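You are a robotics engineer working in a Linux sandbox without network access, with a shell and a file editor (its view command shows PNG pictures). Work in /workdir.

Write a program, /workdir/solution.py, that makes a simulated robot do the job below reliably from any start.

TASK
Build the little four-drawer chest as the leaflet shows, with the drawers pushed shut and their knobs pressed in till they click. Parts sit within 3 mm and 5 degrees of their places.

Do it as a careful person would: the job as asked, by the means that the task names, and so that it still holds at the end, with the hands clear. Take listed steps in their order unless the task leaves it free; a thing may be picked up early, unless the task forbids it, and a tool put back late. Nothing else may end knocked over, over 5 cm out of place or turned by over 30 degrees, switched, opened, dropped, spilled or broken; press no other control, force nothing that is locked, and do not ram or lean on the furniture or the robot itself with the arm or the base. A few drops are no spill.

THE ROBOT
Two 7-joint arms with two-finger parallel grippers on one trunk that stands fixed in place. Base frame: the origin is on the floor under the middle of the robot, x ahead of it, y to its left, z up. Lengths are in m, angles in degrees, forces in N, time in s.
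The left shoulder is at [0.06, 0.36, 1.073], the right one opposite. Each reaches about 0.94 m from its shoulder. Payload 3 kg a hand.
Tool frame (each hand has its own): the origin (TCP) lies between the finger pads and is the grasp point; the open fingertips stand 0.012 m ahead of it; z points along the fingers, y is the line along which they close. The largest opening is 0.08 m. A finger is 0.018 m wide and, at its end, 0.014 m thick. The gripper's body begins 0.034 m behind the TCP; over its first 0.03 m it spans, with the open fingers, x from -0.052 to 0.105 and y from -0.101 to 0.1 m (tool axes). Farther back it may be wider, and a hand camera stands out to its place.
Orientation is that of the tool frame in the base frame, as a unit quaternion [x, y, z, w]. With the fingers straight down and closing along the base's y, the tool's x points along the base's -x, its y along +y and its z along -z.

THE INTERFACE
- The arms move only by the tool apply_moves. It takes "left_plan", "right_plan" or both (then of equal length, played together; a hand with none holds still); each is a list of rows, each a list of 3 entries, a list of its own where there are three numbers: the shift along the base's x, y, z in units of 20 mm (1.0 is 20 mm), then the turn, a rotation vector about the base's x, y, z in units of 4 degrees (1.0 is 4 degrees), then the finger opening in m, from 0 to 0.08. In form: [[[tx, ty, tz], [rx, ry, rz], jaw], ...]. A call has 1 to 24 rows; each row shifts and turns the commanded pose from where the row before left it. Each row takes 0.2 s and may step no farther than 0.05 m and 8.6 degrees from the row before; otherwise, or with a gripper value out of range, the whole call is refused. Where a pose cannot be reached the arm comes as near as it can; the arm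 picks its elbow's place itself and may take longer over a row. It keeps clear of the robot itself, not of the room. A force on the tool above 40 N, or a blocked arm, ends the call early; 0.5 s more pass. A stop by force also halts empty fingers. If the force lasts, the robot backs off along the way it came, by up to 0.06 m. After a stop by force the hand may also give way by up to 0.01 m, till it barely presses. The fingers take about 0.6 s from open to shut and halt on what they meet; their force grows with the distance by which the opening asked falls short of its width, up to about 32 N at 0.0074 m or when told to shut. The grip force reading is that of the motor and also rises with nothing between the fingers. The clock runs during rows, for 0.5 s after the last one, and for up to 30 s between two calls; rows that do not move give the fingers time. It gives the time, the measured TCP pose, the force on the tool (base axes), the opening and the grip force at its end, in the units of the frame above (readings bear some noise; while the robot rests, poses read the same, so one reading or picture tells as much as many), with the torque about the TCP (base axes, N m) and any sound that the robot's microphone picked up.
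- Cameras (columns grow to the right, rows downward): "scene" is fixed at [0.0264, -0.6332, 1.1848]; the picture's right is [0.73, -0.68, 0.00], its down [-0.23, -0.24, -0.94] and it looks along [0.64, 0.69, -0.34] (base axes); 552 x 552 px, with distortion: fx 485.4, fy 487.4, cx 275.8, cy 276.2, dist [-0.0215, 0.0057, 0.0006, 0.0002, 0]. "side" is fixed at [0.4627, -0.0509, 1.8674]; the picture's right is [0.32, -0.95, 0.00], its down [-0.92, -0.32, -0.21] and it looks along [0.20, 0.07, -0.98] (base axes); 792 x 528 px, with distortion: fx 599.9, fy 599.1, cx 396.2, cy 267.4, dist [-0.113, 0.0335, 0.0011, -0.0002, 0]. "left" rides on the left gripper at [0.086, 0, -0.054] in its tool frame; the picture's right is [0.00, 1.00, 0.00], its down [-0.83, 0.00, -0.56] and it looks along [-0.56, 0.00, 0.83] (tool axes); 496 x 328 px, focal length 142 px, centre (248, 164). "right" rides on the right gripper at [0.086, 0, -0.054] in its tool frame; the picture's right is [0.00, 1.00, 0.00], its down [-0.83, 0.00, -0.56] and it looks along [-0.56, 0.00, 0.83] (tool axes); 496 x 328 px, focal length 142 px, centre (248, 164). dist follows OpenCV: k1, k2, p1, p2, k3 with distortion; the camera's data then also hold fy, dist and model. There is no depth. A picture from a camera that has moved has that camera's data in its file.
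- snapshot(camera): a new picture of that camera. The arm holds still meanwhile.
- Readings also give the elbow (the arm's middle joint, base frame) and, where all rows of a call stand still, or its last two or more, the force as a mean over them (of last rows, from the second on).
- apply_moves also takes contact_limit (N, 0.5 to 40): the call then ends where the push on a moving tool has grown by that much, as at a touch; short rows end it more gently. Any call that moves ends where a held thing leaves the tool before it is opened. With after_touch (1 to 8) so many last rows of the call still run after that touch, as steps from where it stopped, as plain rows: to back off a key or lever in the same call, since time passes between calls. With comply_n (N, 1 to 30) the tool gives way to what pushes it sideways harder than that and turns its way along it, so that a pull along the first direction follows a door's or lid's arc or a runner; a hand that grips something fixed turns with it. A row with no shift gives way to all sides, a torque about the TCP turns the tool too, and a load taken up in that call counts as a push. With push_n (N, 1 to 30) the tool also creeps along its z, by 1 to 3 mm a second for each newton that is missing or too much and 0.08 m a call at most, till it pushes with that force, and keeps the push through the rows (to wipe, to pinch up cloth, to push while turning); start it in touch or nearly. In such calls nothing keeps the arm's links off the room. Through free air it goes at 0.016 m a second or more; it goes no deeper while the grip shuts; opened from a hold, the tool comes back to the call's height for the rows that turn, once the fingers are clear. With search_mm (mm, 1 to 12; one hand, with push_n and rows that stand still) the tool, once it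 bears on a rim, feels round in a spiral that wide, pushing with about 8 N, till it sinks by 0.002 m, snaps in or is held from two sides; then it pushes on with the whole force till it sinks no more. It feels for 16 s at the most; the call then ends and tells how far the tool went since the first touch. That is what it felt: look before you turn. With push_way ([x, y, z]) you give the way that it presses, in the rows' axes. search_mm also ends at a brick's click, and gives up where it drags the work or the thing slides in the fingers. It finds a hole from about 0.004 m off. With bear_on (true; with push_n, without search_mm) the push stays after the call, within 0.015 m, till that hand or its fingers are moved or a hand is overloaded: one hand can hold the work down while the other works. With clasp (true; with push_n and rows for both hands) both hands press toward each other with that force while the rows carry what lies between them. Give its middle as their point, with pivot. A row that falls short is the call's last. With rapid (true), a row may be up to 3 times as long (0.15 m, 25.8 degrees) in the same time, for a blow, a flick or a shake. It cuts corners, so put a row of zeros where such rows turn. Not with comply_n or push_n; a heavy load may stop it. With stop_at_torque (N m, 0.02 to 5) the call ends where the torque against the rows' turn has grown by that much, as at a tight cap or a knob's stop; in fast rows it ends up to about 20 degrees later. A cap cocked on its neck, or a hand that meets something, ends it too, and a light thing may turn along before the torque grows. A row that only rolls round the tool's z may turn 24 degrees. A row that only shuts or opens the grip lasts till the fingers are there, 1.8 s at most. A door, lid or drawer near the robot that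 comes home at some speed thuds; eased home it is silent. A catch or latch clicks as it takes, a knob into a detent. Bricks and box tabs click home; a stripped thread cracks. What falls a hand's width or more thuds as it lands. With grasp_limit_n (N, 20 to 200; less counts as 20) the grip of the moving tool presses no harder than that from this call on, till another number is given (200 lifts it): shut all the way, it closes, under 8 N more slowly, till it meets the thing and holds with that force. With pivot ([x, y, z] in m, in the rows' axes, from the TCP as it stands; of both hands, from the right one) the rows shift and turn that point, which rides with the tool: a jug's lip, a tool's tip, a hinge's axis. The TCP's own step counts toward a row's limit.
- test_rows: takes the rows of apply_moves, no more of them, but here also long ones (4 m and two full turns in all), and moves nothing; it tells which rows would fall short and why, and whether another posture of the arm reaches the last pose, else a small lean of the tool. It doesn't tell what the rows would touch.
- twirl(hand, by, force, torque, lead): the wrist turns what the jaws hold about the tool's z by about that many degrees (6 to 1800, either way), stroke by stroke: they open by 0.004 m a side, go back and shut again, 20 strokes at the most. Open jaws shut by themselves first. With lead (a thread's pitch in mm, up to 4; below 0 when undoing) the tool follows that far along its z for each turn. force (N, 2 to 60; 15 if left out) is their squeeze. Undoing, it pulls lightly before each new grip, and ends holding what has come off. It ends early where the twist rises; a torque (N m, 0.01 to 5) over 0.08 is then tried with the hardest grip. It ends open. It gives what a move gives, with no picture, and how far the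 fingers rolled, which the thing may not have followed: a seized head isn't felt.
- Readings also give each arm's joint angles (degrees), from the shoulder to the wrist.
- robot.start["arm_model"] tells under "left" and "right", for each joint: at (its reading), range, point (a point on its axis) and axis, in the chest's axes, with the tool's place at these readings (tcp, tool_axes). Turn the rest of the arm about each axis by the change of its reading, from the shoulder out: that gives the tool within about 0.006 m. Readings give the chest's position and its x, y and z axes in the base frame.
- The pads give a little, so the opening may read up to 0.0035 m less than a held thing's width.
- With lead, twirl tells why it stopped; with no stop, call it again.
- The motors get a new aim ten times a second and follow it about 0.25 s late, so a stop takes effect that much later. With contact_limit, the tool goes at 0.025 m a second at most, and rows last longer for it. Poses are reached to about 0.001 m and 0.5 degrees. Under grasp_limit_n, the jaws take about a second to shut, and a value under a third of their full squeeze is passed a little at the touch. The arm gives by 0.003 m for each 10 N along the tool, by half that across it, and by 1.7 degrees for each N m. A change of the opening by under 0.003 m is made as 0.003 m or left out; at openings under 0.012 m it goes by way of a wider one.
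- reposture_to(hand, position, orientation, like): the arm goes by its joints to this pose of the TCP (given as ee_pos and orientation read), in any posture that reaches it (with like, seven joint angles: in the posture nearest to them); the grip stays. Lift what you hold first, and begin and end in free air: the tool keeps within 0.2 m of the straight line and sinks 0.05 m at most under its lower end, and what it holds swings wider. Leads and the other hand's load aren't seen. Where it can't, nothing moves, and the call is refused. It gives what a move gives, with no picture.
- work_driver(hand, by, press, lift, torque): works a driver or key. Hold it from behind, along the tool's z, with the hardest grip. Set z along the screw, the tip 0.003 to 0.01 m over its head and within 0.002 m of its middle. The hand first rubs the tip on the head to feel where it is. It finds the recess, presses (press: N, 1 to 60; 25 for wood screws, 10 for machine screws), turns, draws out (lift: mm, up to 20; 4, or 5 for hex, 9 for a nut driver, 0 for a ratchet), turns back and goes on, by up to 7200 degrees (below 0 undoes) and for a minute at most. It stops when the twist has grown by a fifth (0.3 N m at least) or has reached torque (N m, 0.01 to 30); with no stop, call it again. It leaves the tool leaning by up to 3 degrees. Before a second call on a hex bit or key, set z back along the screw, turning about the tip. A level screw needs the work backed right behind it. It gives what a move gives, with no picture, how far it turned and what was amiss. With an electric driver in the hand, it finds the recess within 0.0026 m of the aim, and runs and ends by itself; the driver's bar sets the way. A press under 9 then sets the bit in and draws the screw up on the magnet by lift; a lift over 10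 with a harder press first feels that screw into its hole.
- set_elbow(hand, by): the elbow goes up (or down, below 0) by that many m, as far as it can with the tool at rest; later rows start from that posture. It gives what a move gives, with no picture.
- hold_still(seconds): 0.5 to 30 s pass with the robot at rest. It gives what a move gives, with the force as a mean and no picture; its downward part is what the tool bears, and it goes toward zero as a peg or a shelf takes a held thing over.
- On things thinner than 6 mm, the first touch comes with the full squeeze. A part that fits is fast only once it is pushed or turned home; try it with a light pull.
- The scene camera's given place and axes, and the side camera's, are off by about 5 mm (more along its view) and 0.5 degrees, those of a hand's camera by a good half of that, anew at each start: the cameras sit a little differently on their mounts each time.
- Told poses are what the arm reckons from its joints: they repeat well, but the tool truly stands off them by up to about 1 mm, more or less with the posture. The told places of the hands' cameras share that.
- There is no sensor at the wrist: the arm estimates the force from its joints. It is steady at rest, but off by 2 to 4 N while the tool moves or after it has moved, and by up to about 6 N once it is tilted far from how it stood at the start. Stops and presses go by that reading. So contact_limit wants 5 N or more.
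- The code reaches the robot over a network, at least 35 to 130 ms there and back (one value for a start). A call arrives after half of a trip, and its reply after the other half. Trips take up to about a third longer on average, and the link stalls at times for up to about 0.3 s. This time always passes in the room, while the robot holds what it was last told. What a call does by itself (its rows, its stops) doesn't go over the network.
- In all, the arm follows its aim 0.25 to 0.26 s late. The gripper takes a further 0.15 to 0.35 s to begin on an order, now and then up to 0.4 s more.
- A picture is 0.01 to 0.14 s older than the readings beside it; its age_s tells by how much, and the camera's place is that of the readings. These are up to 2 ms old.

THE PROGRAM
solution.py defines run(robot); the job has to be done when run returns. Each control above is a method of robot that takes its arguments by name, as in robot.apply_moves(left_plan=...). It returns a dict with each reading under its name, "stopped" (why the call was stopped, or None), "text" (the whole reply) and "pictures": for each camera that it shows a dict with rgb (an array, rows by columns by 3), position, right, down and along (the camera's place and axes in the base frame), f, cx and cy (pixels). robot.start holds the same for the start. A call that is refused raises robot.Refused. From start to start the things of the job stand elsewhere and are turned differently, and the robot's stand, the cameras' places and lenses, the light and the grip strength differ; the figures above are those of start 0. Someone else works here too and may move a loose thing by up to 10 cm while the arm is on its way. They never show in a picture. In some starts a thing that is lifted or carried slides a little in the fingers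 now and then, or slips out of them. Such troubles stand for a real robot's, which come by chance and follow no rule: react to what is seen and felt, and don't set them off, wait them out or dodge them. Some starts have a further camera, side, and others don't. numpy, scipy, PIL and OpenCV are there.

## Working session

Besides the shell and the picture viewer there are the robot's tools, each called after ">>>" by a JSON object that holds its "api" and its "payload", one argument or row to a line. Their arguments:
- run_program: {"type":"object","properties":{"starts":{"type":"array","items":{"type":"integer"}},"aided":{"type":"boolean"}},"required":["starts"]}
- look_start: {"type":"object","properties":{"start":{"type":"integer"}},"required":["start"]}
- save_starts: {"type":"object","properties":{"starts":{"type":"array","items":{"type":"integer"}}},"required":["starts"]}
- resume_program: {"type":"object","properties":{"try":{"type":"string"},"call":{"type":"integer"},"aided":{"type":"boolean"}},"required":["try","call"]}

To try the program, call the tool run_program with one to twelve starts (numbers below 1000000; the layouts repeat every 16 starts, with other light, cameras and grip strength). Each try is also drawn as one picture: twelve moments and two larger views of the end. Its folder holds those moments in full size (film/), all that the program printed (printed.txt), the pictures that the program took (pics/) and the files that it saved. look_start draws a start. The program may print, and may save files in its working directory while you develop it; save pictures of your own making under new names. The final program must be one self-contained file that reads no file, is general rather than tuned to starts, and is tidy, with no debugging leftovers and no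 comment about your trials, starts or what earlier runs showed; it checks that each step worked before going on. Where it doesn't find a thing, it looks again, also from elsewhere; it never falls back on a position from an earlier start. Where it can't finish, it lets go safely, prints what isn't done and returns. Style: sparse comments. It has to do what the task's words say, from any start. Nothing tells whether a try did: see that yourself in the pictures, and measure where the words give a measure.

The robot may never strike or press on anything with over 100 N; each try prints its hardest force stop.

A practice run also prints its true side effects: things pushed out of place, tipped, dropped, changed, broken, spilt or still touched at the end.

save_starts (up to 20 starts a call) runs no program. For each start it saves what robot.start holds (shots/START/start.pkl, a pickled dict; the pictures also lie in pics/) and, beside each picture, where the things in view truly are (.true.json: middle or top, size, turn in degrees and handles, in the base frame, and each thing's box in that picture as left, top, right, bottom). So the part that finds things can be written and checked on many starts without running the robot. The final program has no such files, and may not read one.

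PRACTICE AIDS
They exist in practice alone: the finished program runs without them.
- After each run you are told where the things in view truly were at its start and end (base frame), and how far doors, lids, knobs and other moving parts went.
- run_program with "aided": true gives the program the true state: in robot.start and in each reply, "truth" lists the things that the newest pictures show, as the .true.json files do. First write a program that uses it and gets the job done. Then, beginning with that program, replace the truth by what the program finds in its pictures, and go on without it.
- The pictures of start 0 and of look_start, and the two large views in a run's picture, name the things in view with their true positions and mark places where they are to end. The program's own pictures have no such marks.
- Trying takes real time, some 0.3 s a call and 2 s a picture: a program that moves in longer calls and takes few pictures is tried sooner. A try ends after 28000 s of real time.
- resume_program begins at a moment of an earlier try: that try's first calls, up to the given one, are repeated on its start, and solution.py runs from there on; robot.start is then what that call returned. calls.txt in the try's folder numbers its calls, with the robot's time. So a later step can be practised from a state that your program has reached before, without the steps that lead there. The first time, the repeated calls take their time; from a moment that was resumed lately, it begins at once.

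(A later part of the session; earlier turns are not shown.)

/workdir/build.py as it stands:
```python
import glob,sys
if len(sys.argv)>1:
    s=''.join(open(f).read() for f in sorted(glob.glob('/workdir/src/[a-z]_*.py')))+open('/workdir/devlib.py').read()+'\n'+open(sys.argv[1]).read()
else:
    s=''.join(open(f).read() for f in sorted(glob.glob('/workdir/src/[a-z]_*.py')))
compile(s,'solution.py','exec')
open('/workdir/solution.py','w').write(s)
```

```bash
cd /workdir; cat src/k_job.py
```

```text
# ---------------------------------------------------------------- the job

DRAWER_WAY = [mm(0, -128, 6), mm(0, -106, 0.75), mm(0, -40, 0.75)]
KNOB_WAY = [KNOB_SEAT @ mm(0, -45, 0), KNOB_SEAT]
HOLD_SPOTS = [(x, 42, 132) for x in (0, -30, 30)] + [(x, y, 132) for y in (42, 28, 14) for x in (-71, 71)]
DRAWER_PUSH = tool_at((0, -0.0615, 0.026), 90, FRONT_TILT, True)


def either_way(seat):
    return [seat, seat @ turn("z", 180)]


# Leaning fingertips set into a slot of the plinth, by which it can be slid and turned.
WEDGES = [Grip(on_tips(mm(x, y, 22) @ turn("z", heading) @ tool_at((-0.0045, 0, -0.004), 0, 22, flip)), jaw, 0)
          for x, y, jaw in [(0, -3.5, 0.055)] + [(x, y, jaw) for y, jaw in ((3, 0.06), (-18, 0.03), (24, 0.03))
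                                                 for x in (-PITCH, PITCH)]
          for flip in (False, True) for heading in (0, 180)]
# A finger's corner hooked into an end of the middle slot: it reaches farther, but only draws the plinth along.
HOOKS = [Grip(on_tips(mm(0, y, 19) @ turn("z", heading) @ mm(5, -3.75 * side, 0) @ turn("x", 18 * side)
                      @ tool_at((0, 0, 0), 0, tilt, flip), 0.07), 0.07, 0)
         for y, heading in ((-50.25, 90), (43.25, -90)) for tilt, flip in ((28, False), (36, True)) for side in (1, -1)]


class Job(Handler):
    def __init__(self, robot):
        super().__init__(robot)
        self.station = None

    # ---- where the chest is built

    def gap_middle(self, x):
        """The bench's y halfway between rack and board at its x."""
        back, sides = inv(self.world.bench.pose), []
        for plate in (self.world.rack, self.world.board):
            points = move(back @ plate.pose, plate.shape.points)
            points = points[np.abs(points[:, 0] - x) < 0.08]
            sides.append(points[np.abs(points[:, 1]).argmin(), 1])
        return np.mean(sides), np.sign(sides[0] - sides[1])

    def front_poses(self, chest):
        """Where the tool has to be for the drawers and knobs of a chest with this pose."""
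        return [chest @ seat @ X @ grip.pose for seat in DRAWER_SEATS
                for way, grip in ((DRAWER_WAY, DRAWER_GRIPS[0]), (KNOB_WAY, KNOB_GRIPS[0])) for X in way]

    def holds(self, arm, chest):
        """Options for bearing on the top with shut fingers, out of the way of the hand that works at the front."""
        things = [hand_at(T, 0.06) for T in self.front_poses(chest)[8:]]
        carcass = Thing("chest", self.world.carcass, chest)
        for tilt, spot, heading, roll in itertools.product(range(0, 76, 15), HOLD_SPOTS, range(0, 360, 30), (0, 180, 90, 270)):
            T = on_tips(chest @ mm(*spot) @ tool_at((0, 0, 0), heading, tilt) @ turn("z", roll))
            poses = [raised(T, 0.05), T]
            if in_range(arm, poses) and clear(poses[::-1], 0, things, 0.012) and clear([raised(T, 0.004)], 0, [carcass]):
                yield arm, poses, None

    def worth(self, chest):
        """In how many ways, up to five, the chest could be held there; 0 if it could not be built there."""
        world, back = self.world, self.world.panels[3]
        arm, front = self.nearest_arms(world.board.pose)[0], self.front_poses(chest)
        fixed = [world.bench, world.rack, world.board]
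        if any(touch(PLINTH, raised(chest, 0.008), t.shape, t.pose, 0.006) for t in fixed):
            return 0
        if not (clear(front, 0.06, fixed + world.knobs + world.drawers, 0.002) and self.postures(arm, front)):
            return 0
        backs = ([back.pose @ grip.pose, raised(chest @ S @ grip.pose, 0.12), chest @ S @ grip.pose]
                 for grip in BACK_GRIPS for S in either_way(back.seat))
        if not any(self.postures(hand, poses) for poses in backs for hand in self.arms):
            return 0
        holds = (1 for _, poses, _ in self.holds(arm.other, chest) if self.postures(arm.other, poses))
        return sum(itertools.islice(holds, 5))

    def choose_station(self):
        best = 0
        for yaw, x, aside in itertools.product((0, 20, -20, 50, -50), (0.135, 0.115, 0.1, 0.085), (0.025, 0.012, 0)):
            y, to_rack = self.gap_middle(x)
            station = self.world.bench.pose @ flat(x, y + to_rack * aside, 0, yaw) @ FACING
            if best < 5 and (worth := self.worth(station)) > best:
                best, self.station = worth, station
        if not best:
            raise Trouble("no place to build the chest at")

    # ---- step 1: the plinth

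    def plinth_path(self):
        world, start = self.world, self.world.chest.pose
        things = world.obstacles(world.chest, world.bench, world.leaflet, *world.dowels)
        spots = [move(world.bench.pose, (x, self.gap_middle(x)[0] + dy, 0))
                 for x in (0.16, 0.135, 0.19, 0.11, 0.22) for dy in (0, 0.008, -0.008)]
        ways = [[]] + [[frame(p, start[:3, :3]), frame(p, self.station[:3, :3])] for p in spots]
        for margin, way in itertools.product((0.012, 0.005, 0.001), ways):
            path = sampled([start, *way, self.station], 0.01, 5)
            free = [T for T in path if min(apart(T, end)[0] + apart(T, end)[1] * 0.002 for end in (start, self.station)) > 2 * margin]
            if not any(touch(PLINTH, T, t.shape, t.pose, margin) for T in free for t in things):
                return path
        raise Trouble("no room to slide the plinth")

    def clear_dowels(self, path):
        """Stands dowels aside that are in the plinth's way or would be shut in; returns one that stays in its way."""
        world = self.world
        for dowel in world.dowels:
            others, walls = world.obstacles(world.chest, *world.panels), Thing("chest", world.walls, self.station)
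            takes = ([backed(T, 0.06), T, raised(T, 0.11)] for T in (dowel.pose @ grip.pose for grip in DOWEL_GRIPS))
            in_way = any(touch(PLINTH, T, DOWEL, dowel.pose, 0.01) for T in path)
            if in_way or not any(clear(poses, 0.024, others) and clear(sampled(poses, 0.02, 9), 0.024, [walls], 0.005)
                                 and any(self.postures(arm, poses) for arm in self.arms) for poses in takes):
                if not self.relocate(dowel, DOWEL_GRIPS, self.free_places(dowel, path[::2])) and in_way:
                    return dowel

    def path_away(self, dowel):
        """A short slide of the plinth that gives the fingers room at a dowel."""
        start, things = self.world.chest.pose, self.world.obstacles(self.world.chest, self.world.bench)
        ends = [shifted(start, move(turn("z", heading), (0.03, 0, 0))) for heading in range(0, 360, 30)]
        for end in sorted(ends, key=lambda T: -PLINTH.distance(move(inv(T), dowel.pose[:3, 3]))):
            path = sampled([start, end], 0.005, 5)
            if not any(touch(PLINTH, T, t.shape, t.pose, MM) for T in path[1:] for t in things):
                return path
        raise Trouble("a dowel is in the plinth's way")

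    def free_places(self, part, plinths):
        """Places on level ground where the part stands well apart from everything, the nearest first."""
        world = self.world
        points = np.vstack([move(t.pose, t.shape.points) for t in world.obstacles(part, world.bench, world.leaflet)])
        points = points[points[:, 2] > world.level + 0.012]
        tree = cKDTree(np.vstack([points] + [move(T, PLINTH.points) for T in plinths])[:, :2])
        spots = np.mgrid[0.035:0.2:0.012, -0.4:0.4:0.012, 0:1].reshape(3, -1).T
        spots = move(world.bench.pose, spots[np.abs(spots[:, 1] - self.gap_middle(0.14)[0]) > 0.145])
        spots = spots[tree.query(spots[:, :2])[0] > 0.034]
        places = []
        for p in spots[np.argsort(np.linalg.norm(spots - part.pose[:3, 3], axis=1))]:
            T = world.stood(frame(p, part.pose[:3, :3]), part.shape)
            even = len({world.ground(p + 0.012 * np.array([a, b, 0])) for a in (-1, 1) for b in (-1, 1)}) == 1
            if (even and all(apart(T, other)[0] > 0.025 for other in places) and world.vacant(part, raised(T, 0.002), 0)
                    and not any(touch(PLINTH, P, part.shape, T) for P in plinths)):
                places.append(T)
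                if len(places) == 8:
                    break
        return places

    def strokes(self, path):
        """Options for sliding the plinth along the path, or along as much of it as may be."""
        legs = [(WEDGES, path[:max(2, int(share * len(path)))]) for share in (1, 0.7, 0.45, 0.25)]
        for length in (0.075, 0.035):
            leg = [frame(T[:3, 3], path[0][:3, :3]) for T in path if apart(path[0], T)[0] < length]
            way = unit(move(inv(path[0]), leg[-1][:3, 3]))
            legs.append(([hook for hook in HOOKS if np.sign(hook.pose[1, 3]) * way[1] > 0.6], leg))
        for wedge, leg in ((wedge, leg) for wedges, leg in legs for wedge in wedges):
            poses = [T @ wedge.pose for T in leg]
            before, after = [raised(poses[0], 0.06), raised(poses[0], 0.03)], [poses[-1], raised(poses[-1], 0.04)]
            for arm in self.nearest_arms(poses[0], poses[-1]):
                things = self.obstacles(arm, self.world.chest)
                if in_range(arm, poses) and clear(before + poses[::2] + after, wedge.jaw, things, 0.004):
                    yield arm, before[1:] + poses[:-1:max(4, len(poses) // 10)] + after, (wedge, leg)

    def bring_plinth(self):
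        chest = self.world.chest
        for _ in range(10):
            off, angle = apart(chest.pose, self.station)
            if off < 0.006 and angle < 3:
                self.station = chest.pose
                self.clear_dowels([chest.pose])
                return
            path = self.plinth_path()
            if dowel := self.clear_dowels(path):
                path = self.path_away(dowel)
            option = self.choose(self.strokes(path))
            if not option:
                raise Trouble("no way to slide the plinth")
            arm, _, (wedge, leg) = option
            arm.jaw = wedge.jaw
            self.travel(arm, raised(chest.pose @ wedge.pose, 0.06))
            for height in (0.02, 0.008):
                view = arm.look()
                self.sight(view, chest)
                if self.world.slot_contrast([view]) < -0.05:
                    chest.pose = chest.pose @ turn("z", 180)
                if np.any(np.greater(apart(chest.pose, path[0]), (0.008, 6))):
                    raise Trouble("the plinth is not as it was")
                arm.go(raised(chest.pose @ wedge.pose, height), pace=0.02)
            arm.feel(-UP * 0.012)
            if arm.pose[2, 3] > (chest.pose @ wedge.pose)[2, 3] + 0.006:
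                raise Trouble("the fingertips missed the plinth's slot", chest)
            arm.press(-UP, 8, 3)
            poses = [T @ wedge.pose for T in sampled([chest.pose] + leg[1:], 0.005, 3)]
            arm.play([between(A, B) * [1, 1, 0, 0, 0, 1] for A, B in zip(poses, poses[1:])], push_n=8, push_way=[0, 0, -1])
            chest.pose = flat(*(arm.pose @ inv(wedge.pose))[:2, 3], self.world.level, yaw_of(arm.pose @ inv(wedge.pose)))
            arm.shift(UP * 0.05)
            self.sight(arm.look(), chest)
        raise Trouble("the plinth does not get to its place")

    # ---- steps 2 to 6: the carcass

    def fit_from_above(self, parts, choices, depth, corner=None):
        """Fits one of the parts by the first of the choices (grip, seat) that the arms can manage."""
        loose, lean = [part for part in parts if not part.fitted], np.eye(4) if corner is None else leaning(corner, 5, 1.5)
        ways = ((grip, [raised(S, depth + 0.018), raised(S @ lean, 0.004), S]) for grip, S in choices)
        taken = self.fetch(option for grip, way in ways for option in self.carries(loose, [grip], self.world.chest, way))
        if not taken:
            raise Trouble(f"no way to fit the {parts[0].name}", min(loose, key=lambda part: part.match))
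        arm, way = taken
        self.lower(arm, way[-1], depth, corner)

    def fit_panel(self, panel):
        if panel.shape is BACK:
            self.fit_from_above([panel], itertools.product(BACK_GRIPS, either_way(panel.seat)), 0.096)
        else:
            seat = self.world.chest.pose @ panel.seat
            side = np.sign(move(inv(seat), self.nearest_arms(panel.pose, seat)[0].chain.shoulder)[0])
            corner = np.array([side * 6 * MM, panel.shape.low[1], 0])
            self.fit_from_above([panel], itertools.product(PANEL_GRIPS, [panel.seat]), 0.008, corner)

    def fit_dowel(self, seat):
        """The camera had best look along the panel: then a dowel that misses its hole cannot pass beside it."""
        choices = [(grip, S) for heading in (90, 60, 120, 30, 150, 0) for grip in DOWEL_GRIPS
                   for S in either_way(seat @ turn("z", heading - yaw_of(grip.pose)))]
        self.fit_from_above(self.world.dowels, choices, 0.014)

    def fit_top(self):
        top = self.world.top
        self.fit_from_above([top], itertools.product(TOP_GRIPS, either_way(top.seat)), 0.016)

    # ---- steps 7 and 8: drawers and knobs

    def steady_chest(self):
        if self.steadying:
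            return self.renew_hold()
        chest = self.world.chest
        option = self.choose(self.holds(self.nearest_arms(self.world.board.pose)[1], chest.pose))
        if not option:
            raise Trouble("no way to hold the chest")
        arm, (above, T), _ = option
        arm.jaw = 0
        self.travel(arm, above)
        if self.sight(arm.look(), chest, enough=0.35) > 0.008:
            raise Trouble("the chest has been moved")
        arm.go(raised(T, 0.008), pace=0.02)
        arm.feel(-UP * 0.014)
        arm.press(-UP, 26, bear_on=True)
        self.steadying = arm

    def renew_hold(self):
        """An overload of either arm ends the push."""
        if self.steadying.force[2] < 12:
            self.steadying.press(-UP, 26, bear_on=True)

    def fetch_from_board(self, parts, grips, ref, way):
        """Picks up a drawer or knob for the front. One that is out of the wrist's reach is first set down nearer."""
        loose, homes = [part for part in parts if not part.fitted], [part.holder.pose @ part.home for part in parts]

        def handy(part, place):
            here, part.pose = part.pose, place
            good = (apart(here, place)[0] > 0.005 and self.world.vacant(part, raised(place, 2 * MM), 0)
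                    and any(self.postures(arm, poses) for arm, poses, _ in self.carries([part], grips, ref, way)))
            part.pose = here
            return good

        for _ in range(3):
            self.steady_chest()
            taken = self.fetch(self.carries(loose, grips, ref, way))
            if taken:
                return taken[0]
            self.leave_chest()
            if not any(self.relocate(part, SHIFTING_GRIPS[part.shape], (T for T in homes if handy(part, T)))
                       for part in loose):
                break
        raise Trouble(f"no way to take a {parts[0].name}", min(loose, key=lambda part: part.match))

    def fit_drawer(self, seat):
        world, chest = self.world, self.world.chest
        arm = self.fetch_from_board(world.drawers, DRAWER_GRIPS, chest, [seat @ X for X in DRAWER_WAY])
        drawer = arm.held
        self.travel(arm, self.tool_for(arm, chest.pose @ seat @ DRAWER_WAY[0]))
        for _ in range(4):
            self.renew_hold()
            self.align(arm, chest, seat @ DRAWER_WAY[1], seat @ DRAWER_WAY[0])
            inward, goal = chest.pose[:3, 1], chest.pose @ seat @ mm(0, 0, 0.75)
            if self.enter(arm, goal, inward, 0.093, 0.007):
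                arm.feel(inward * (self.short(arm, goal, inward) - 0.04), 10)
            if self.short(arm, goal, inward) < 0.046:
                self.release(arm, -inward * 0.035)
                return world.attach(drawer, seat)
            arm.shift(inward * (self.short(arm, goal, inward) - 0.112), 0.006)
        raise Trouble("the drawer does not go into its opening")

    def shut(self, seat):
        """Pushes a drawer home with the shut fingertips."""
        self.steady_chest()
        arm, chest = self.steadying.other, self.world.chest
        inward, home = chest.pose[:3, 1], chest.pose @ seat @ DRAWER_PUSH
        arm.grip(0)
        if not self.choose([(arm, [shifted(home, -inward * 0.055), shifted(home, -inward * 0.003)], None)]):
            raise Trouble("no way to shut the drawer")
        self.travel(arm, shifted(home, -inward * 0.055))
        for limit in (7, 14, 22):
            arm.feel(inward * (between(arm.pose, home)[:3] @ inward + 0.004), limit)
            stop = arm.pose
            if between(stop, home)[:3] @ inward < 1.5 * MM:
                break
        arm.shift(-inward * 0.05)
        self.sight(arm.look(), chest, 0.4)
        if between(stop, chest.pose @ seat @ DRAWER_PUSH)[:3] @ inward > 5 * MM:
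            raise Trouble("the drawer is not shut")

    def fit_knob(self, drawer):
        chest = self.world.chest
        arm = self.fetch_from_board(self.world.knobs, KNOB_GRIPS, drawer, KNOB_WAY)
        knob, clicks = arm.held, arm.clicks
        self.travel(arm, self.tool_for(arm, drawer.pose @ KNOB_WAY[0]))
        for _ in range(3):
            self.renew_hold()
            self.align(arm, drawer, KNOB_SEAT @ mm(0, -38, 0))
            inward, goal = chest.pose[:3, 1], drawer.pose @ KNOB_SEAT
            for force in (12, 17, 23) if self.enter(arm, goal, inward, 0.0072, 0.0046) else ():
                if arm.clicks == clicks:
                    arm.press(inward, force, 6)
            if arm.clicks > clicks:
                self.release(arm, -inward * 0.045)
                return self.world.attach(knob, drawer.seat @ KNOB_SEAT)
            arm.shift(inward * (self.short(arm, goal, inward) - 0.05), 0.008)
        raise Trouble("the knob does not click in")

    # ---- the whole

    def attempt(self, step, *arguments):
        """Does a step, and again after a trouble, unless its part has been fitted by then."""
        lost, troubles, fitted = [], [], self.world.fitted
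        while True:
            try:
                self.recover(lost)
                if fitted == self.world.fitted:
                    step(*arguments)
                return
            except Trouble as trouble:
                print("trouble:", trouble)
                troubles.append(str(trouble))
                if len(troubles) > 9 or troubles.count(troubles[-1]) > 3:
                    raise
                if trouble.missing and trouble.missing not in lost:
                    lost.append(trouble.missing)

    def recover(self, lost):
        for arm in self.arms:
            self.let_go(arm)
        while lost:
            self.leave_chest()
            self.search(lost[-1])
            lost.pop()

    def build(self):
        world = self.world
        self.attempt(self.find_bench)
        self.attempt(self.survey)
        self.choose_station()
        self.attempt(self.bring_plinth)
        for panel in world.panels:
            self.attempt(self.fit_panel, panel)
        for seat in DOWEL_SEATS:
            self.attempt(self.fit_dowel, seat)
        self.attempt(self.fit_top)
        for seat in DRAWER_SEATS:
            self.attempt(self.fit_drawer, seat)
            self.attempt(self.shut, seat)
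        for drawer in sorted(world.drawers, key=lambda drawer: drawer.seat[2, 3]):
            self.attempt(self.fit_knob, drawer)

    def withdraw(self):
        """Lets go of everything and takes the hands clear."""
        for step, arm in itertools.product((self.let_go, self.retire), self.arms):
            try:
                self.leave_chest()
                step(arm)
            except Trouble as trouble:
                print("trouble:", trouble)


def run(robot):
    job = Job(robot)
    try:
        job.build()
    except Trouble as trouble:
        print("Not finished:", trouble, "- not fitted:", ", ".join(p.name for p in job.world.parts[1:] if not p.fitted))
    job.withdraw()
```

```bash
cd /workdir; cat fl.py f1.py x2.py x0.py lib.py q12.py | head -330; ls runs | tail -40 | tr '\n' ' '
```

```text
"""cases of fallen parts"""
from lib import *
def cases():
    for d in sorted(glob.glob('runs/047*')):
        V,_=loadviews(d); T=[e for e in loadall(d+'/troubles.pkl') if e['msg'].startswith('dropped')]
        for (k,n0,n1,last,t),e in zip(loadall(d+'/drops.pkl'),T):
            yield '%s.%d'%(d.split('start')[1],k),e,k,V[n0:n1],last,np.array(t[0]['centre']),t[0].get('tilt')
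    for r,a,b in (('040_start47',39,53),('033_start27',27,41)):
        d=rundir(r); V,_=loadviews(d); e=[e for e in loadall(d+'/troubles.pkl') if 'panel slipped' in e['msg']][0]
        yield r[4:],e,1,V[a:b],e['parts'][1][0],None,None
def world_of(e,views):
    W=setworld(World(),e)
    for v in views: v.eye.pose=v.then
    return W
from fl import *
import time,sys
def candidates(W,views,part,last):
    x,y,_=move(inv(W.bench.pose)@last,part.shape.middle)
    others=[t for t in W.scene if t is not part]
    chart=Chart(views,W.bench.pose,(-0.04,0.36,y-0.22,y+0.26),2.5*MM,others)
    yaw=yaw_of(inv(W.bench.pose)@last); out=[]
    for ax,tilt in [('x',0)]+[(ax,t) for ax in 'xy' for t in np.r_[-100:0:10,10:101:10]]:
        rest=turn(ax,tilt)@frame(-part.shape.middle); rest=raised(rest,-move(rest,part.shape.points)[:,2].min())
        out+=[(s,T,ax,tilt) for s,T in chart.scan(part.shape,rest,yaw+np.arange(-90,90,3),np.arange(2,40,6)*MM,2)]
    return sorted(out,key=lambda o:-o[0])
res={}
for i,(name,e,k,views,last,c,tilt) in enumerate(cases()):
    if i%2!=int(sys.argv[1]): continue
    W=world_of(e,views); part=W.parts[k]; part.pose=None; t=time.time()
    C=candidates(W,views,part,last); t1=time.time()-t
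    C=[o for o in C if W.vacant(part,o[1],-5*MM)]
    res[name]=C
    d=[np.linalg.norm(move(o[1],part.shape.middle)-c)*1e3 if c is not None else 0 for o in C]
    print(name,tilt,'%.0fs %.0fs'%(t1,time.time()-t-t1),len(C),'ranks',[j for j,x in enumerate(d) if x<8][:4],[(round(float(o[0]),2),o[2],int(o[3]),round(x)) for o,x in zip(C[:3],d)],flush=True)
pickle.dump(res,open('/tmp/cand%s.pkl'%sys.argv[1],'wb'))
import time, traceback
def note(x):
    with open('trace.txt','a') as f: f.write('# %s\n'%x)
_attempt=Job.attempt
def _att(self,step,*a):
    note('# '+step.__name__)
    _attempt(self,step,*a)
    print('%s%.0f'%(step.__name__[4:7],self.arms[0].state['time_s']),end=' ')
Job.attempt=_att
_T=Trouble.__init__
def _t(self,m,*a):
    _T(self,m,*a); note('TROUBLE '+m); job=_JOB[0]; W=job.world
    e=dict(msg=m,state={k:v for k,v in job.arms[0].state.items() if k!='pictures'},bench=W.bench.pose,leaflet=(W.leaflet.shape.boxes,W.leaflet.pose),rack=W.rack.pose,board=W.board.pose,
           parts=[(p.pose,p.hand,p.fitted,p.seat) for p in W.parts],station=job.station,steadying=job.steadying and job.steadying.hand,eyes=[a.eye.pose for a in job.arms],jaws=[a.jaw for a in job.arms],nviews=_N[0])
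    with open('troubles.pkl','ab') as f: pickle.dump(e,f)
_JOB=[None]; _J=Job.__init__
def _j(self,r): _J(self,r); _JOB[0]=self
Job.__init__=_j
Trouble.__init__=_t
def _event(job,kind,view,thing,before):
    W=job.world
    e=dict(kind=kind,n=view.n,i=W.parts.index(thing),before=before,after=thing.pose,match=thing.match,eye=view.eye.pose,rack=W.rack.pose,board=W.board.pose,
           parts=[(p.pose,p.hand,p.fitted,p.seat) for p in W.parts],truth=view.truth,t=job.arms[0].state['time_s'])
    with open('events.pkl','ab') as f: pickle.dump(e,f)
def _err(view,thing):
    if not view.truth: return ''
    c=move(view.placed(thing),(PLINTH if thing.name=='plinth' else thing.shape).middle)
    d=min((np.array(t['centre'])-c for t in view.truth if 'centre' in t and (thing.name.split()[0] in t['name'])),key=np.linalg.norm,default=np.ones(3))
    return ' TRUE%s'%np.round(d*1e3,1)
_sight=Seer.sight
def _s(self,view,thing,*a,**k):
    b=thing.pose
    try: d=_sight(self,view,thing,*a,**k)
    finally:
        note('sight v%d %s m%.2f %s%s'%(view.n,thing.name,thing.match,show(thing.pose),_err(view,thing))); _event(self,'sight',view,thing,b)
    return d
Seer.sight=_s
_sh=Seer.sight_held
def _s2(self,view,part):
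    b=part.pose; _sh(self,view,part); arm=self.arms[HANDS.index(part.hand)]
    note('held v%d %s m%.2f off %s%s'%(view.n,part.name,part.match,show(arm.grip_used.pose@part.pose),_err(view,part))); _event(self,'held',view,part,b)
Seer.sight_held=_s2
_V2=View.__init__; _N=[0]; _TRUTH=[None]
def _num(self,*a,**k):
    _V2(self,*a,**k); self.n=_N[0]; _N[0]+=1; self.truth=_TRUTH[0]
View.__init__=_num
_cf=Arm.can_follow
def _c(self,*poses):
    chain=(self.aim,)+poses; rows=[self.row(between(A,B)) for A,B in zip(chain,poses)]
    try: text=self.robot.test_rows(**{self.hand+'_plan':rows})['text']
    except self.robot.Refused as e: note('refused %s'%e); return False
    if 'fall short' in text: note('test %s n%d %s'%(self.hand[0],len(rows),text[:110].replace('\n',' ')))
    return 'fall short' not in text
Arm.can_follow=_c
_ro=Mover.route
def _r(self,arm,B,*a):
    w=_ro(self,arm,B,*a)
    if w is None: note('noroute %s %s'%(arm.hand[0],show(B)))
    return w
Mover.route=_r
_run=run
def run(robot):
    class Spy:
        def __getattr__(s,k): return getattr(robot,k)
        def snapshot(s,**k):
            r=robot.snapshot(**k); _TRUTH[0]=r.get('truth'); return r
    try: _run(Spy())
    except Exception: print(traceback.format_exc()[-900:])

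# deliberate drops of panels on their way, to see how they lie
_lower=Handler.lower
def _drop(self,arm,seat,depth,corner=None):
    part=arm.held; W=self.world; k=W.panels.index(part); rng=np.random.default_rng(int(abs(W.bench.pose[1,3])*1e7))
    if k<rng.integers(3): return _lower(self,arm,seat,depth,corner)
    rng=np.random.default_rng(int(abs(arm.pose[1,3])*1e7))
    way=self.route(arm,self.tool_for(arm,W.chest.pose@raised(seat,depth+0.018))); steps=arm.steps(way,0.03)
    z=np.cumsum([s[2] for s in steps]); first=int(z.argmax()); last=max(i for i,s in enumerate(steps) if np.hypot(*s[:2])>0.002)
    n=int(rng.integers(first,last)); rows=[arm.row(s) for s in steps[:n]]; arm.jaw=0.02; rows+=[arm.row(s) for s in steps[n:n+4]]
    arm.held=None
    for i in range(0,len(rows),24): arm.call('apply_moves',**{arm.hand+'_plan':rows[i:i+24]})
    part.pose,part.hand=arm.pose@part.pose,None; last=part.pose; part.pose=None; arm.rest(4); arm.shift(UP*0.05)
    n0=_N[0]; x,y,_=move(inv(W.bench.pose),last[:3,3]); x=np.clip(x,0.05,0.22)
    views=self.views_from([(x,y,0.19,h,10) for h in (-60,0,60)])+self.views_from(SURVEY[:7])
    try: raise Trouble('dropped %d %d %d'%(k+1,n0,_N[0]))
    except Trouble: pass
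    t=[t for v in views for t in v.truth if t['name']==part.name][-1:]
    with open('drops.pkl','ab') as f: pickle.dump((k+1,n0,_N[0],last,t),f)
    print(part.name,'at',np.round(last[:3,3]*1e3),[(a['centre'],a['yaw'],a.get('tilt')) for a in t])
Handler.lower=_drop
def _stop(self,seat): raise SystemExit
def _b(self):
    self.attempt(self.find_bench); self.attempt(self.survey); self.choose_station(); self.attempt(self.bring_plinth)
    for panel in self.world.panels: self.fit_panel(panel)
Job.build=_b
import time, traceback
def note(x):
    with open('trace.txt','a') as f: f.write('# %s\n'%x)
_attempt=Job.attempt
def _att(self,step,*a):
    note('# '+step.__name__)
    _attempt(self,step,*a)
    print('%s%.0f'%(step.__name__[4:7],self.arms[0].state['time_s']),end=' ')
Job.attempt=_att
_T=Trouble.__init__
def _t(self,m,*a):
    _T(self,m,*a); note('TROUBLE '+m); job=_JOB[0]; W=job.world
    e=dict(msg=m,state={k:v for k,v in job.arms[0].state.items() if k!='pictures'},bench=W.bench.pose,leaflet=(W.leaflet.shape.boxes,W.leaflet.pose),rack=W.rack.pose,board=W.board.pose,
           parts=[(p.pose,p.hand,p.fitted,p.seat) for p in W.parts],station=job.station,steadying=job.steadying and job.steadying.hand,eyes=[a.eye.pose for a in job.arms],jaws=[a.jaw for a in job.arms],nviews=_N[0])
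    with open('troubles.pkl','ab') as f: pickle.dump(e,f)
_JOB=[None]; _J=Job.__init__
def _j(self,r): _J(self,r); _JOB[0]=self
Job.__init__=_j
Trouble.__init__=_t
def _event(job,kind,view,thing,before):
    W=job.world
    e=dict(kind=kind,n=view.n,i=W.parts.index(thing),before=before,after=thing.pose,match=thing.match,eye=view.eye.pose,rack=W.rack.pose,board=W.board.pose,
           parts=[(p.pose,p.hand,p.fitted,p.seat) for p in W.parts],truth=view.truth,t=job.arms[0].state['time_s'])
    with open('events.pkl','ab') as f: pickle.dump(e,f)
def _err(view,thing):
    if not view.truth: return ''
    c=move(view.placed(thing),(PLINTH if thing.name=='plinth' else thing.shape).middle)
    d=min((np.array(t['centre'])-c for t in view.truth if 'centre' in t and (thing.name.split()[0] in t['name'])),key=np.linalg.norm,default=np.ones(3))
    return ' TRUE%s'%np.round(d*1e3,1)
_sight=Seer.sight
def _s(self,view,thing,*a,**k):
    b=thing.pose
    try: d=_sight(self,view,thing,*a,**k)
    finally:
        note('sight v%d %s m%.2f %s%s'%(view.n,thing.name,thing.match,show(thing.pose),_err(view,thing))); _event(self,'sight',view,thing,b)
    return d
Seer.sight=_s
_sh=Seer.sight_held
def _s2(self,view,part):
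    b=part.pose; _sh(self,view,part); arm=self.arms[HANDS.index(part.hand)]
    note('held v%d %s m%.2f off %s%s'%(view.n,part.name,part.match,show(arm.grip_used.pose@part.pose),_err(view,part))); _event(self,'held',view,part,b)
Seer.sight_held=_s2
_V2=View.__init__; _N=[0]; _TRUTH=[None]
def _num(self,*a,**k):
    _V2(self,*a,**k); self.n=_N[0]; _N[0]+=1; self.truth=_TRUTH[0]
View.__init__=_num
_cf=Arm.can_follow
def _c(self,*poses):
    chain=(self.aim,)+poses; rows=[self.row(between(A,B)) for A,B in zip(chain,poses)]
    try: text=self.robot.test_rows(**{self.hand+'_plan':rows})['text']
    except self.robot.Refused as e: note('refused %s'%e); return False
    if 'fall short' in text: note('test %s n%d %s'%(self.hand[0],len(rows),text[:110].replace('\n',' ')))
    return 'fall short' not in text
Arm.can_follow=_c
_ro=Mover.route
def _r(self,arm,B,*a):
    w=_ro(self,arm,B,*a)
    if w is None: note('noroute %s %s'%(arm.hand[0],show(B)))
    return w
Mover.route=_r
_run=run
def run(robot):
    class Spy:
        def __getattr__(s,k): return getattr(robot,k)
        def snapshot(s,**k):
            r=robot.snapshot(**k); _TRUTH[0]=r.get('truth'); return r
    try: _run(Spy())
    except Exception: print(traceback.format_exc()[-900:])
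import glob,pickle,json
exec(''.join(open(f).read() for f in sorted(glob.glob('/workdir/src/[a-z]_*.py'))))
from mont import mont
def overlay(v,things,scale=3,crop=None,scene=(),dots=True):
    im=np.clip(255*(v.rgb[:,:,::-1]/255.)**0.75,0,255).astype(np.uint8)
    im=cv2.resize(im,None,fx=scale,fy=scale,interpolation=cv2.INTER_CUBIC)
    allp=[]
    for t in things:
        if t.pose is None: continue
        P,px,n,l,_=v.edges(t,list(things)+list(scene),crowd=0)
        allp.append(px)
        if dots:
            for p in px: cv2.circle(im,tuple(np.round(((p+0.5)*scale-0.5)*16).astype(int)),12,(255,255,0),-1,cv2.LINE_AA,4)
    if crop=='auto':
        a=np.vstack(allp); crop=(max(0,a[:,0].min()-8),a[:,0].max()+8,max(0,a[:,1].min()-8),a[:,1].max()+8) if len(a) else None
    if crop: im=im[int(crop[2]*scale):int(crop[3]*scale),int(crop[0]*scale):int(crop[1]*scale)]
    return np.ascontiguousarray(im[::-1,::-1])
def truth_things(truth):
    out=[]
    for t in [t for t in truth if 'foot_top_z' in t]:
        x,y,z=t['centre']; T=flat(x,y,t['foot_top_z'][0],t['yaw']); n=t['name']
        m={'chest plinth':(PLINTH,mm(0,0,0)),'left side panel':(LEFT_SIDE,mm(-3,0,0)),'right side panel':(RIGHT_SIDE,mm(3,0,0)),'middle panel':(MIDDLE,mm(0,0,0)),'back panel':(BACK,mm(0,0,0)),'dowel':(DOWEL,mm(0,0,0)),'chest top':(TOP,mm(0,0,0)),'small drawer':(DRAWER,mm(0,0,0)),'drawer knob':(KNOB,mm(0,0,10))}
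        if n in m: out.append(Thing(n,m[n][0],T@m[n][1]))
    return out
def show(T): 
    return '%s r%s'%(np.round(T[:3,3]*1000,2),np.round(Rotation.from_matrix(T[:3,:3]).as_euler('xyz',degrees=True),2))
def loadlog(f):
    log=pickle.load(open(f,'rb')); eyes={h:Eye(h) for h in HANDS}
    views=[View(p,eyes[h],r[h+'_gripper_width']) for h,r,p,t in log]
    return log,eyes,views
np.set_printoptions(suppress=True,linewidth=160)
def loadfit(run):
    log,eyes,views=loadlog(run+'/log.pkl')
    th=truth_things(max([l[3] for l in log],key=len))
    E,Ps=pickle.load(open(run+'/fit.pkl','rb'))
    for h in eyes: eyes[h].pose=E[h]
    for t,P in zip(th,Ps): t.pose=P
    return views,th
def fuse(pairs,ax,val,ur,vr,res=0.1,grid=5,dmax=0.2,scene=(),gamma=0.7):
    """pairs (view,thing); plane axis ax = val (mm) in the part's frame"""
    us=np.arange(ur[0],ur[1],res);vs=np.arange(vr[1],vr[0],-res)
    a,b=[i for i in range(3) if i!=ax]
    P=np.zeros((len(vs),len(us),3));P[...,a]=us[None];P[...,b]=vs[:,None];P[...,ax]=val
    S=np.zeros((len(vs),len(us),3));W=np.zeros((len(vs),len(us),1))+1e-9
    for v,t in pairs:
        T=v.placed(t); X=move(T,P*MM); d=X.mean((0,1))-v.camera[:3,3]; D=np.linalg.norm(d)
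        if D>dmax: continue
        c=abs(T[:3,ax]@d/D)
        Xs=X[::5,::5]; m=v.sees(Xs.reshape(-1,3),scene).reshape(Xs.shape[:2])
        m=cv2.resize(m.astype(np.float32),X.shape[1::-1])[...,None]*(c/D**2)**3
        im=v.sample(v.project(X)); S+=im*m; W+=m
    im=np.clip(255*(np.clip(S/W,0,255)/255)**gamma,0,255).astype(np.uint8)[...,::-1].copy()
    for g in np.arange(np.ceil(ur[0]/grid),ur[1]/grid)*grid:
        x=int(round((g-ur[0])/res)); cv2.putText(im,str(int(g)),(x-8,12),0,0.35,(0,255,255))
        for h in np.arange(np.ceil(vr[0]/grid),vr[1]/grid)*grid: cv2.circle(im,(x,int(round((vr[1]-h)/res))),1,(255,255,0),-1)
    for h in np.arange(np.ceil(vr[0]/grid),vr[1]/grid)*grid: cv2.putText(im,str(int(h)),(0,int(round((vr[1]-h)/res))+4),0,0.35,(0,255,255))
    return im
def loadpic(f,eye,jaw=0.08):
    d=json.load(open(f[:-4]+'.json')); d['rgb']=cv2.imread(f)[:,:,::-1]
    return View(d,eye,jaw)
def loadviews(run):
    out=[];eyes={h:Eye(h) for h in HANDS}
    with open(run+'/views.pkl','rb') as f:
        while 1:
            try: h,d,jaw,o,E=pickle.load(f)
            except EOFError: break
            out.append(View(d,eyes[h],jaw,o)); out[-1].then=E
    return out,eyes
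def loadall(f):
    out=[]
    with open(f,'rb') as fh:
        while 1:
            try: out.append(pickle.load(fh))
            except EOFError: return out
def rundir(r): return sorted(glob.glob('/workdir/runs/%s*'%r))[0]
def setworld(W,e):
    W.rack.pose,W.board.pose=e['rack'],e['board']
    if 'bench' in e:
        W.bench.pose=e['bench']; W.leaflet.shape=Shape(e['leaflet'][0].reshape(-1,6)/MM,step=12); W.leaflet.pose=e['leaflet'][1]
    for p,(pose,hand,fitted,seat) in zip(W.parts,e['parts']):
        if fitted: W.attach(p,seat)
        p.pose,p.hand=pose,hand
    return W
def job_from(run,i,start=None):
    import mock
    e=loadall(rundir(run)+'/troubles.pkl')[i]; n=int(rundir(run).split('start')[-1])%16
    f=mock.Fake(n); f.start.update({k:v for k,v in e['state'].items() if k!='pictures'}); 
    for h in HANDS: f.q[h]=np.radians(f.start[h+'_joint angles']); f.T[h]=frame(f.start[h+'_ee_pos'],Rotation.from_quat(f.start[h+'_orientation']).as_matrix())
    chest=frame(f.start['chest position'],np.array(f.start['chest axes']).T); f.ch={h:Chain(f.start['arm_model'][h],chest) for h in HANDS}
    j=Job(f); setworld(j.world,e); j.station=e['station']
    for a,jaw,E in zip(j.arms,e['jaws'],e['eyes']):
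        a.jaw=jaw; a.eye.pose=E; a.held=next((p for p in j.world.parts if p.hand==a.hand),None)
        if e['steadying']==a.hand: j.steadying=a
    return j
"""replay survey: level"""
from lib import *
import sys,time
from multiprocessing import Pool
def prep(d):
    V,eyes=loadviews(d); n0=min(loadall(d+'/events.pkl')[0]['n'],15); W=World()
    for v in V[:2]: calibrate_on_fingers(v)
    level=1.073-0.29; mat=find_mat(V[:4],level); W.bench.pose=find_mat(V[:4],bench_height(V[:4],mat))
    return W,V[4:n0],eyes
def one(d):
    W,V,eyes=prep(d); z0=W.level; t=time.time()
    ok=W.find_fixtures(V); z1=W.level
    if not ok: return d[-11:]+' no fixtures'
    lost=W.take_stock(V,list(eyes.values()))
    return '%s n%d mat %.1f fix %.1f stock %.1f  match %.2f lost %d  %.0fs'%(d[-11:],len(V),z0*1e3,z1*1e3,W.level*1e3,np.mean([p.match for p in W.parts]),len(lost),time.time()-t)
if __name__=='__main__':
    ds=[d for r in sys.argv[1:] for d in sorted(glob.glob('/workdir/runs/%s*'%r)) if glob.glob(d+'/events.pkl')]
    for l in Pool(2).imap(one,ds): print(l,flush=True)
033_start26 033_start27 033_start29 033_start31 034_start29 035_start29 036_start27 037_start27 038_start27 039_start5 040_start33 040_start42 040_start44 040_start47 041_start0 042_start0 043_start34 043_start43 043_start49 043_start58 044_start37 044_start39 044_start41 044_start46 044_start65 045_start48 045_start51 045_start52 045_start55 045_start62 046_start55 046_start56 046_start57 046_start61 047_start0 047_start12 047_start14 047_start2 047_start7 047_start9 
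```

```bash
cd /workdir; python3 build.py; cat mall.sh; (time sh mall.sh) 2>&1 | tail -30
```

```text
export OMP_NUM_THREADS=1; cd /workdir; (python3 mock.py 0 1 2 3 4 5 6 7 > /tmp/m0.txt 2>&1 &  python3 mock.py 8 9 10 11 12 13 14 15 > /tmp/m1.txt 2>&1; wait); cat /tmp/m0.txt /tmp/m1.txt | sed 's/L:left L:righ L:midd L:back/PANELS/; s/R:knob R:knob R:knob R:knob/KNOBS/; s/ station([0-9 ]*) 0.[0-9]s//; s/hold(-*0 42 t0)/H/g' | cut -c1-400 | head -60
== 0 stroke(39) PANELS L:dowe t0 L:dowe t20 L:top H R:draw R:draw R:draw R:draw down H R:draw KNOBS down H R:knob | sim 656 real 13
== 1 station(100 8 20) 7.8s R:dowe* t0 down stroke(27) R:left R:righ R:midd R:back R:dowe t0 R:dowe t0 R:top hold(-65 45 t30) R:draw R:draw down hold(-65 45 t30) R:draw* R:draw down hold(-65 45 t30) R:draw* R:draw down hold(-65 45 t30) R:draw* R:knob R:knob down hold(-65 45 t30) R:knob** R:knob down hold(-65 45 t30) R:knob R:knob down hold(-65 45 t30) R:knob** | sim 902 real 46
== 2 R:dowe t20 down R:dowe t0 down stroke(38) L:left* L:righ L:midd L:back L:dowe t0 R:dowe t0 L:top H R:draw R:draw R:draw R:draw down H R:draw* KNOBS down H R:knob | sim 739 real 15
== 3 R:dowe t20 down stroke(36) stroke(13) PANELS L:dowe t0 L:dowe t0 L:top H R:draw* R:draw R:draw R:draw down H R:draw* KNOBS* | sim 659 real 15
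== 4 R:dowe t0 down stroke(46) PANELS R:dowe t0 L:dowe t20 L:top H R:draw* R:draw R:draw* R:draw down H R:draw R:knob R:knob R:knob down H R:knob R:knob down H R:knob | sim 759 real 15
== 5 L:dowe t0 down L:dowe t0 down stroke(51) PANELS L:dowe t0 L:dowe t0 L:top H R:draw R:draw R:draw R:draw down H R:draw R:knob R:knob R:knob* R:knob down H R:knob | sim 737 real 15
== 6 stroke(12) PANELS L:dowe t0 L:dowe t0 L:top H R:draw* R:draw R:draw R:draw down H R:draw* R:knob R:knob R:knob* R:knob down H R:knob* | sim 652 real 13
== 7 L:dowe t36 down stroke(11) PANELS L:dowe t0 L:dowe t20 L:top H R:draw* R:draw R:draw R:draw down H R:draw KNOBS* | sim 636 real 14
== 8 L:dowe t0 down stroke(11) stroke(8) PANELS L:dowe t0 L:dowe t36 L:top H R:draw* R:draw R:draw R:draw down H R:draw* KNOBS down H R:knob* | sim 684 real 14
== 9 R:dowe t0 down stroke(20) stroke(12) PANELS L:dowe t0 L:dowe t0 L:top H R:draw R:draw R:draw R:draw down H R:draw KNOBS* | sim 649 real 13
== 10 L:dowe t20 down stroke(24) PANELS L:dowe t0 L:dowe t0 L:top H R:draw R:draw R:draw R:draw down H R:draw KNOBS* | sim 633 real 12
== 11 L:dowe t0 down stroke(21) stroke(13) PANELS L:dowe t0 L:dowe t20 L:top H R:draw* R:draw R:draw R:draw down H R:draw KNOBS* | sim 645 real 18
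== 12 L:dowe t20 down stroke(19) L:left L:righ L:midd R:back L:dowe t0 L:dowe t20 L:top H R:draw* R:draw R:draw down H R:draw R:draw down H R:draw R:knob R:knob* R:knob down H R:knob R:knob down H R:knob | sim 815 real 21
== 13 L:dowe t0 down R:dowe t0 down stroke(33) PANELS L:dowe t0 R:dowe t0 L:top H R:draw R:draw R:draw R:draw down H R:draw KNOBS* | sim 697 real 13
== 14 R:dowe t0 down R:dowe t0 down stroke(10) PANELS L:dowe t0 R:dowe t0 L:top H R:draw R:draw R:draw* R:draw down H R:draw R:knob R:knob R:knob down H R:knob R:knob down H R:knob* | sim 779 real 14
== 15 R:dowe t0 down R:dowe t0 down stroke(12) stroke(5) PANELS R:dowe t0 R:dowe t0 L:top H R:draw* R:draw R:draw R:draw R:knob R:knob* R:knob down H R:knob* R:knob down H R:knob* | sim 765 real 18

real	2m25.377s
user	4m27.399s
sys	0m0.211s
```

```bash
cd /workdir; export OMP_NUM_THREADS=1; time python3 q12.py 044 045 046; cat w12.py
```

```text
044_start37 n11 mat 745.0 fix 739.8 stock 739.5  match 0.77 lost 0  25s
044_start39 n11 mat 749.0 fix 739.9 stock 739.0  match 0.73 lost 0  24s
044_start41 n11 mat 745.0 fix 739.8 stock 739.0  match 0.67 lost 0  24s
044_start46 n11 mat 749.0 fix 738.9 stock 738.3  match 0.72 lost 0  25s
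044_start65 n11 mat 745.0 fix 739.7 stock 739.1  match 0.75 lost 0  24s
045_start48 n11 mat 741.0 fix 739.9 stock 739.4  match 0.77 lost 0  23s
045_start51 n11 mat 741.0 fix 739.8 stock 738.8  match 0.72 lost 0  24s
045_start52 n11 mat 741.0 fix 739.3 stock 738.3  match 0.77 lost 0  23s
045_start55 n11 mat 745.0 fix 739.9 stock 739.3  match 0.74 lost 0  25s
045_start62 n11 mat 745.0 fix 739.4 stock 739.0  match 0.74 lost 0  24s
046_start55 n11 mat 745.0 fix 739.8 stock 739.8  match 0.74 lost 0  29s
046_start56 n11 mat 745.0 fix 739.8 stock 739.4  match 0.70 lost 0  29s
046_start57 n11 mat 745.0 fix 740.1 stock 739.6  match 0.75 lost 0  26s
046_start61 n11 mat 745.0 fix 739.8 stock 738.6  match 0.72 lost 0  27s
from lib import *
ims=[]
for d in sorted(glob.glob('runs/047*')):
    V,_=loadviews(d)
    for k,n0,n1,last,t in loadall(d+'/drops.pkl'):
        c=np.array(t[0]['centre']); 
        def q(v):
            u=v.project(c[None])[0]; return np.hypot(*(u-(248,130)))/142*0.15+np.linalg.norm(v.camera[:3,3]-c)*(1 if v.sees(c[None]+0.03*UP)[0] else 2)
        v=min(V[n0:n1],key=q); u=v.project(c[None])[0]; 
        im=cv2.getRectSubPix(v.rgb,(150,120),tuple(map(float,u)))
        im=np.ascontiguousarray(cv2.resize(np.clip(255*(im/255)**0.7,0,255).astype(np.uint8)[::-1,::-1,::-1],None,fx=2,fy=2,interpolation=cv2.INTER_CUBIC))
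        cv2.putText(im,'%s k%d t%s'%(d.split('start')[1],k,t[0].get('tilt')),(4,16),0,0.55,(0,255,255),1); cv2.circle(im,(150,120),3,(255,255,0),-1); ims.append(im)
while len(ims)%6: ims.append(0*ims[0])
cv2.imwrite('/tmp/a.png',np.vstack([np.hstack(ims[i:i+6]) for i in range(0,len(ims),6)]))
real	3m7.688s
user	6m1.142s
sys	0m4.635s
```

```bash
cd /workdir; cp -r src src_047; export OMP_NUM_THREADS=1; python3 w12.py
```

```text
(no output)
```

View /tmp/a.png

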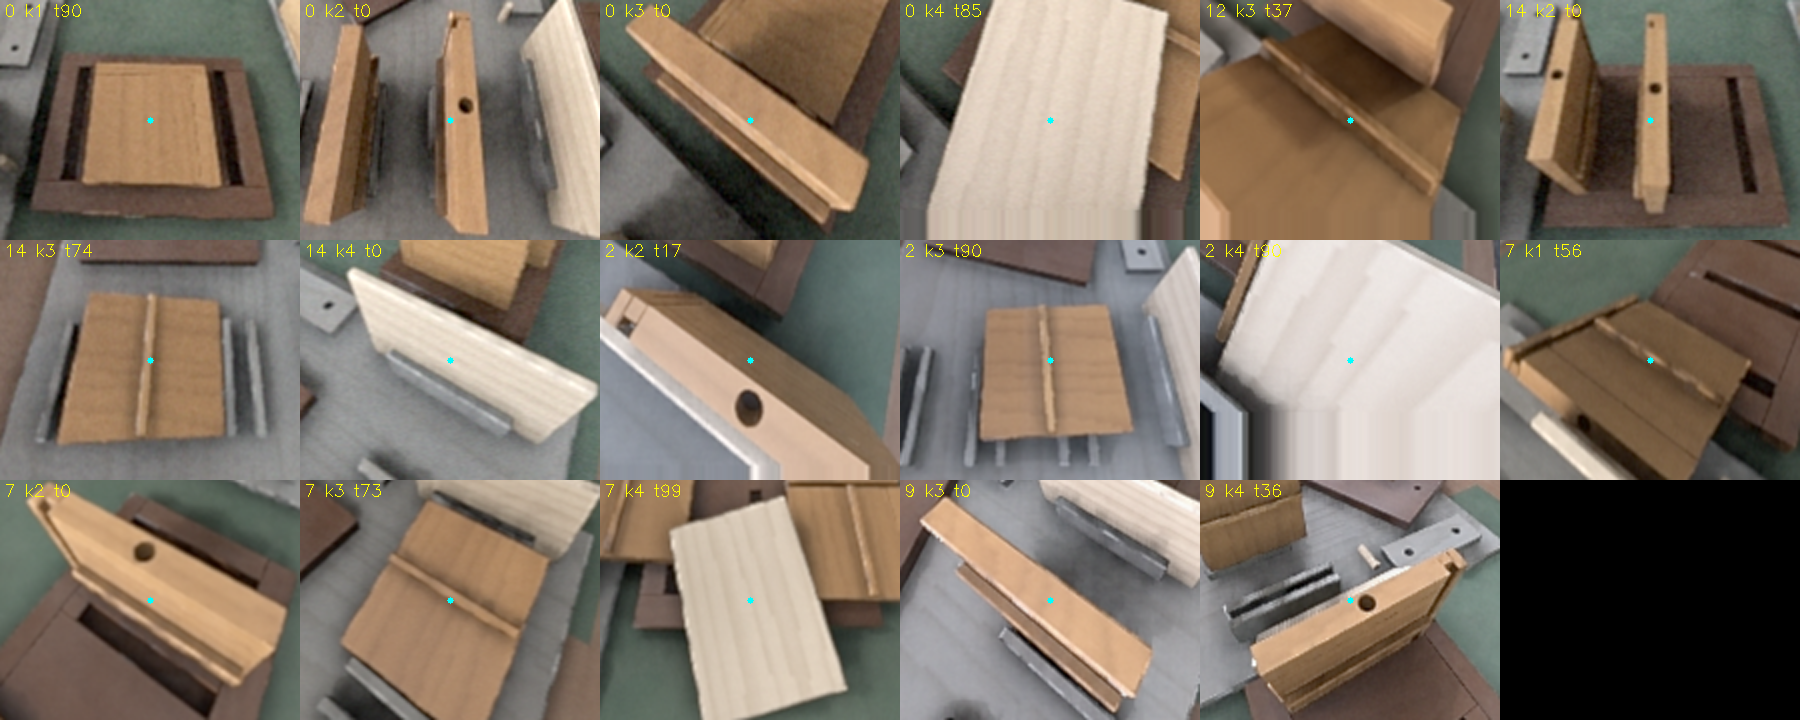

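```bash
cd /workdir; cat q15.py; python3 q15.py 2>&1 | cut -c1-220 | head -50
```

```text
"""slips: time since grasp, height above grasp, outcome"""
import glob,re,sys
import numpy as np
n=0
for d in sorted(glob.glob('runs/0[2-9]*')):
    try: L=open(d+'/trace.txt').read().split('\n')
    except Exception: continue
    if not any('survey' in l for l in L): continue
    n+=1; last=None; g=None; w0={}
    try: pr=open(d+'/printed.txt').read()
    except Exception: pr=''
    for i,l in enumerate(L):
        if l and l[0]!='#':
            f=l.split(); t=float(f[0]); h=f[1]
            m=re.search(r'\[\s*([-\d.]+)\s+([-\d.]+)\s+([-\d.]+)\s*\] r',l); w=re.search(r' w(0\.\d+)',l)
            if m and w:
                p=np.array(m.groups(),float); w=float(w[1])
                if w<w0.get(h,0)-0.002 and w>0.003: g=(t,p)
                w0[h]=w; last=(t,p)
        if 'TROUBLE' in l and ('slipped' in l or 'slid' in l):
            print(d[5:],l[14:].split(' sl')[0],'dt%.1f'%(last[0]-g[0]),(last[1]-g[1]).round(),'FAILED: '+re.search('Not finished: (.*?) -',pr)[1] if 'Not finished' in pr else '')
print(n)
026_start12 top dt2.5 [ 1. -0. 12.] FAILED: the right hand did not get to its place
027_start12 middle panel dt2.5 [ 0. -0. 11.] FAILED: no way to take a knob
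027_start12 top dt2.5 [-0. -0. 11.] FAILED: no way to take a knob
027_start14 top dt2.5 [-0. -0. 12.] 
027_start14 drawer dt0.9 [0. 0. 0.] 
027_start5 middle panel dt2.7 [-0.  0. 12.] 
027_start5 middle panel dt2.7 [ 0.  0. 12.] 
027_start5 back panel dt2.6 [-0.  0. 12.] 
027_start5 top dt2.6 [-0. -0. 11.] 
030_start20 right side panel dt2.6 [ 0. -0. 12.] 
030_start24 right side panel dt2.6 [-0.  0. 12.] FAILED: the dowel was not found
033_start27 left side panel dt0.0 [0. 0. 0.] FAILED: the left side panel was not found
040_start33 drawer dt2.5 [-0.  0. 12.] FAILED: no way to take a drawer
040_start42 drawer dt1.0 [0. 0. 0.] FAILED: the knob was not found
040_start44 dowel dt2.7 [-0. -0. 12.] 
040_start44 drawer dt2.6 [-0.  0. 11.] 
040_start47 dowel dt2.5 [-0. -0. 12.] FAILED: the left side panel was not found
040_start47 left side panel dt2.5 [ 1. -0. 12.] FAILED: the left side panel was not found
044_start39 drawer has dt18.4 [-210.  239.   15.] FAILED: the knob was not found
044_start39 knob dt38.3 [-29. 374.  18.] FAILED: the knob was not found
044_start41 right side panel dt2.6 [ 0.  1. 12.] FAILED: the right side panel was not found
044_start41 right side panel dt2.7 [ 0.  0. 12.] FAILED: the right side panel was not found
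044_start46 drawer has dt10.4 [-238.  236.   13.] FAILED: the drawer was not found
045_start48 top dt2.7 [-0.  0. 12.] 
046_start55 right side panel dt2.6 [ 0. -0. 13.] 
046_start56 drawer dt1.0 [-0.  0.  0.] 
046_start56 drawer dt4.4 [-32.  -1.  42.] 
50
```

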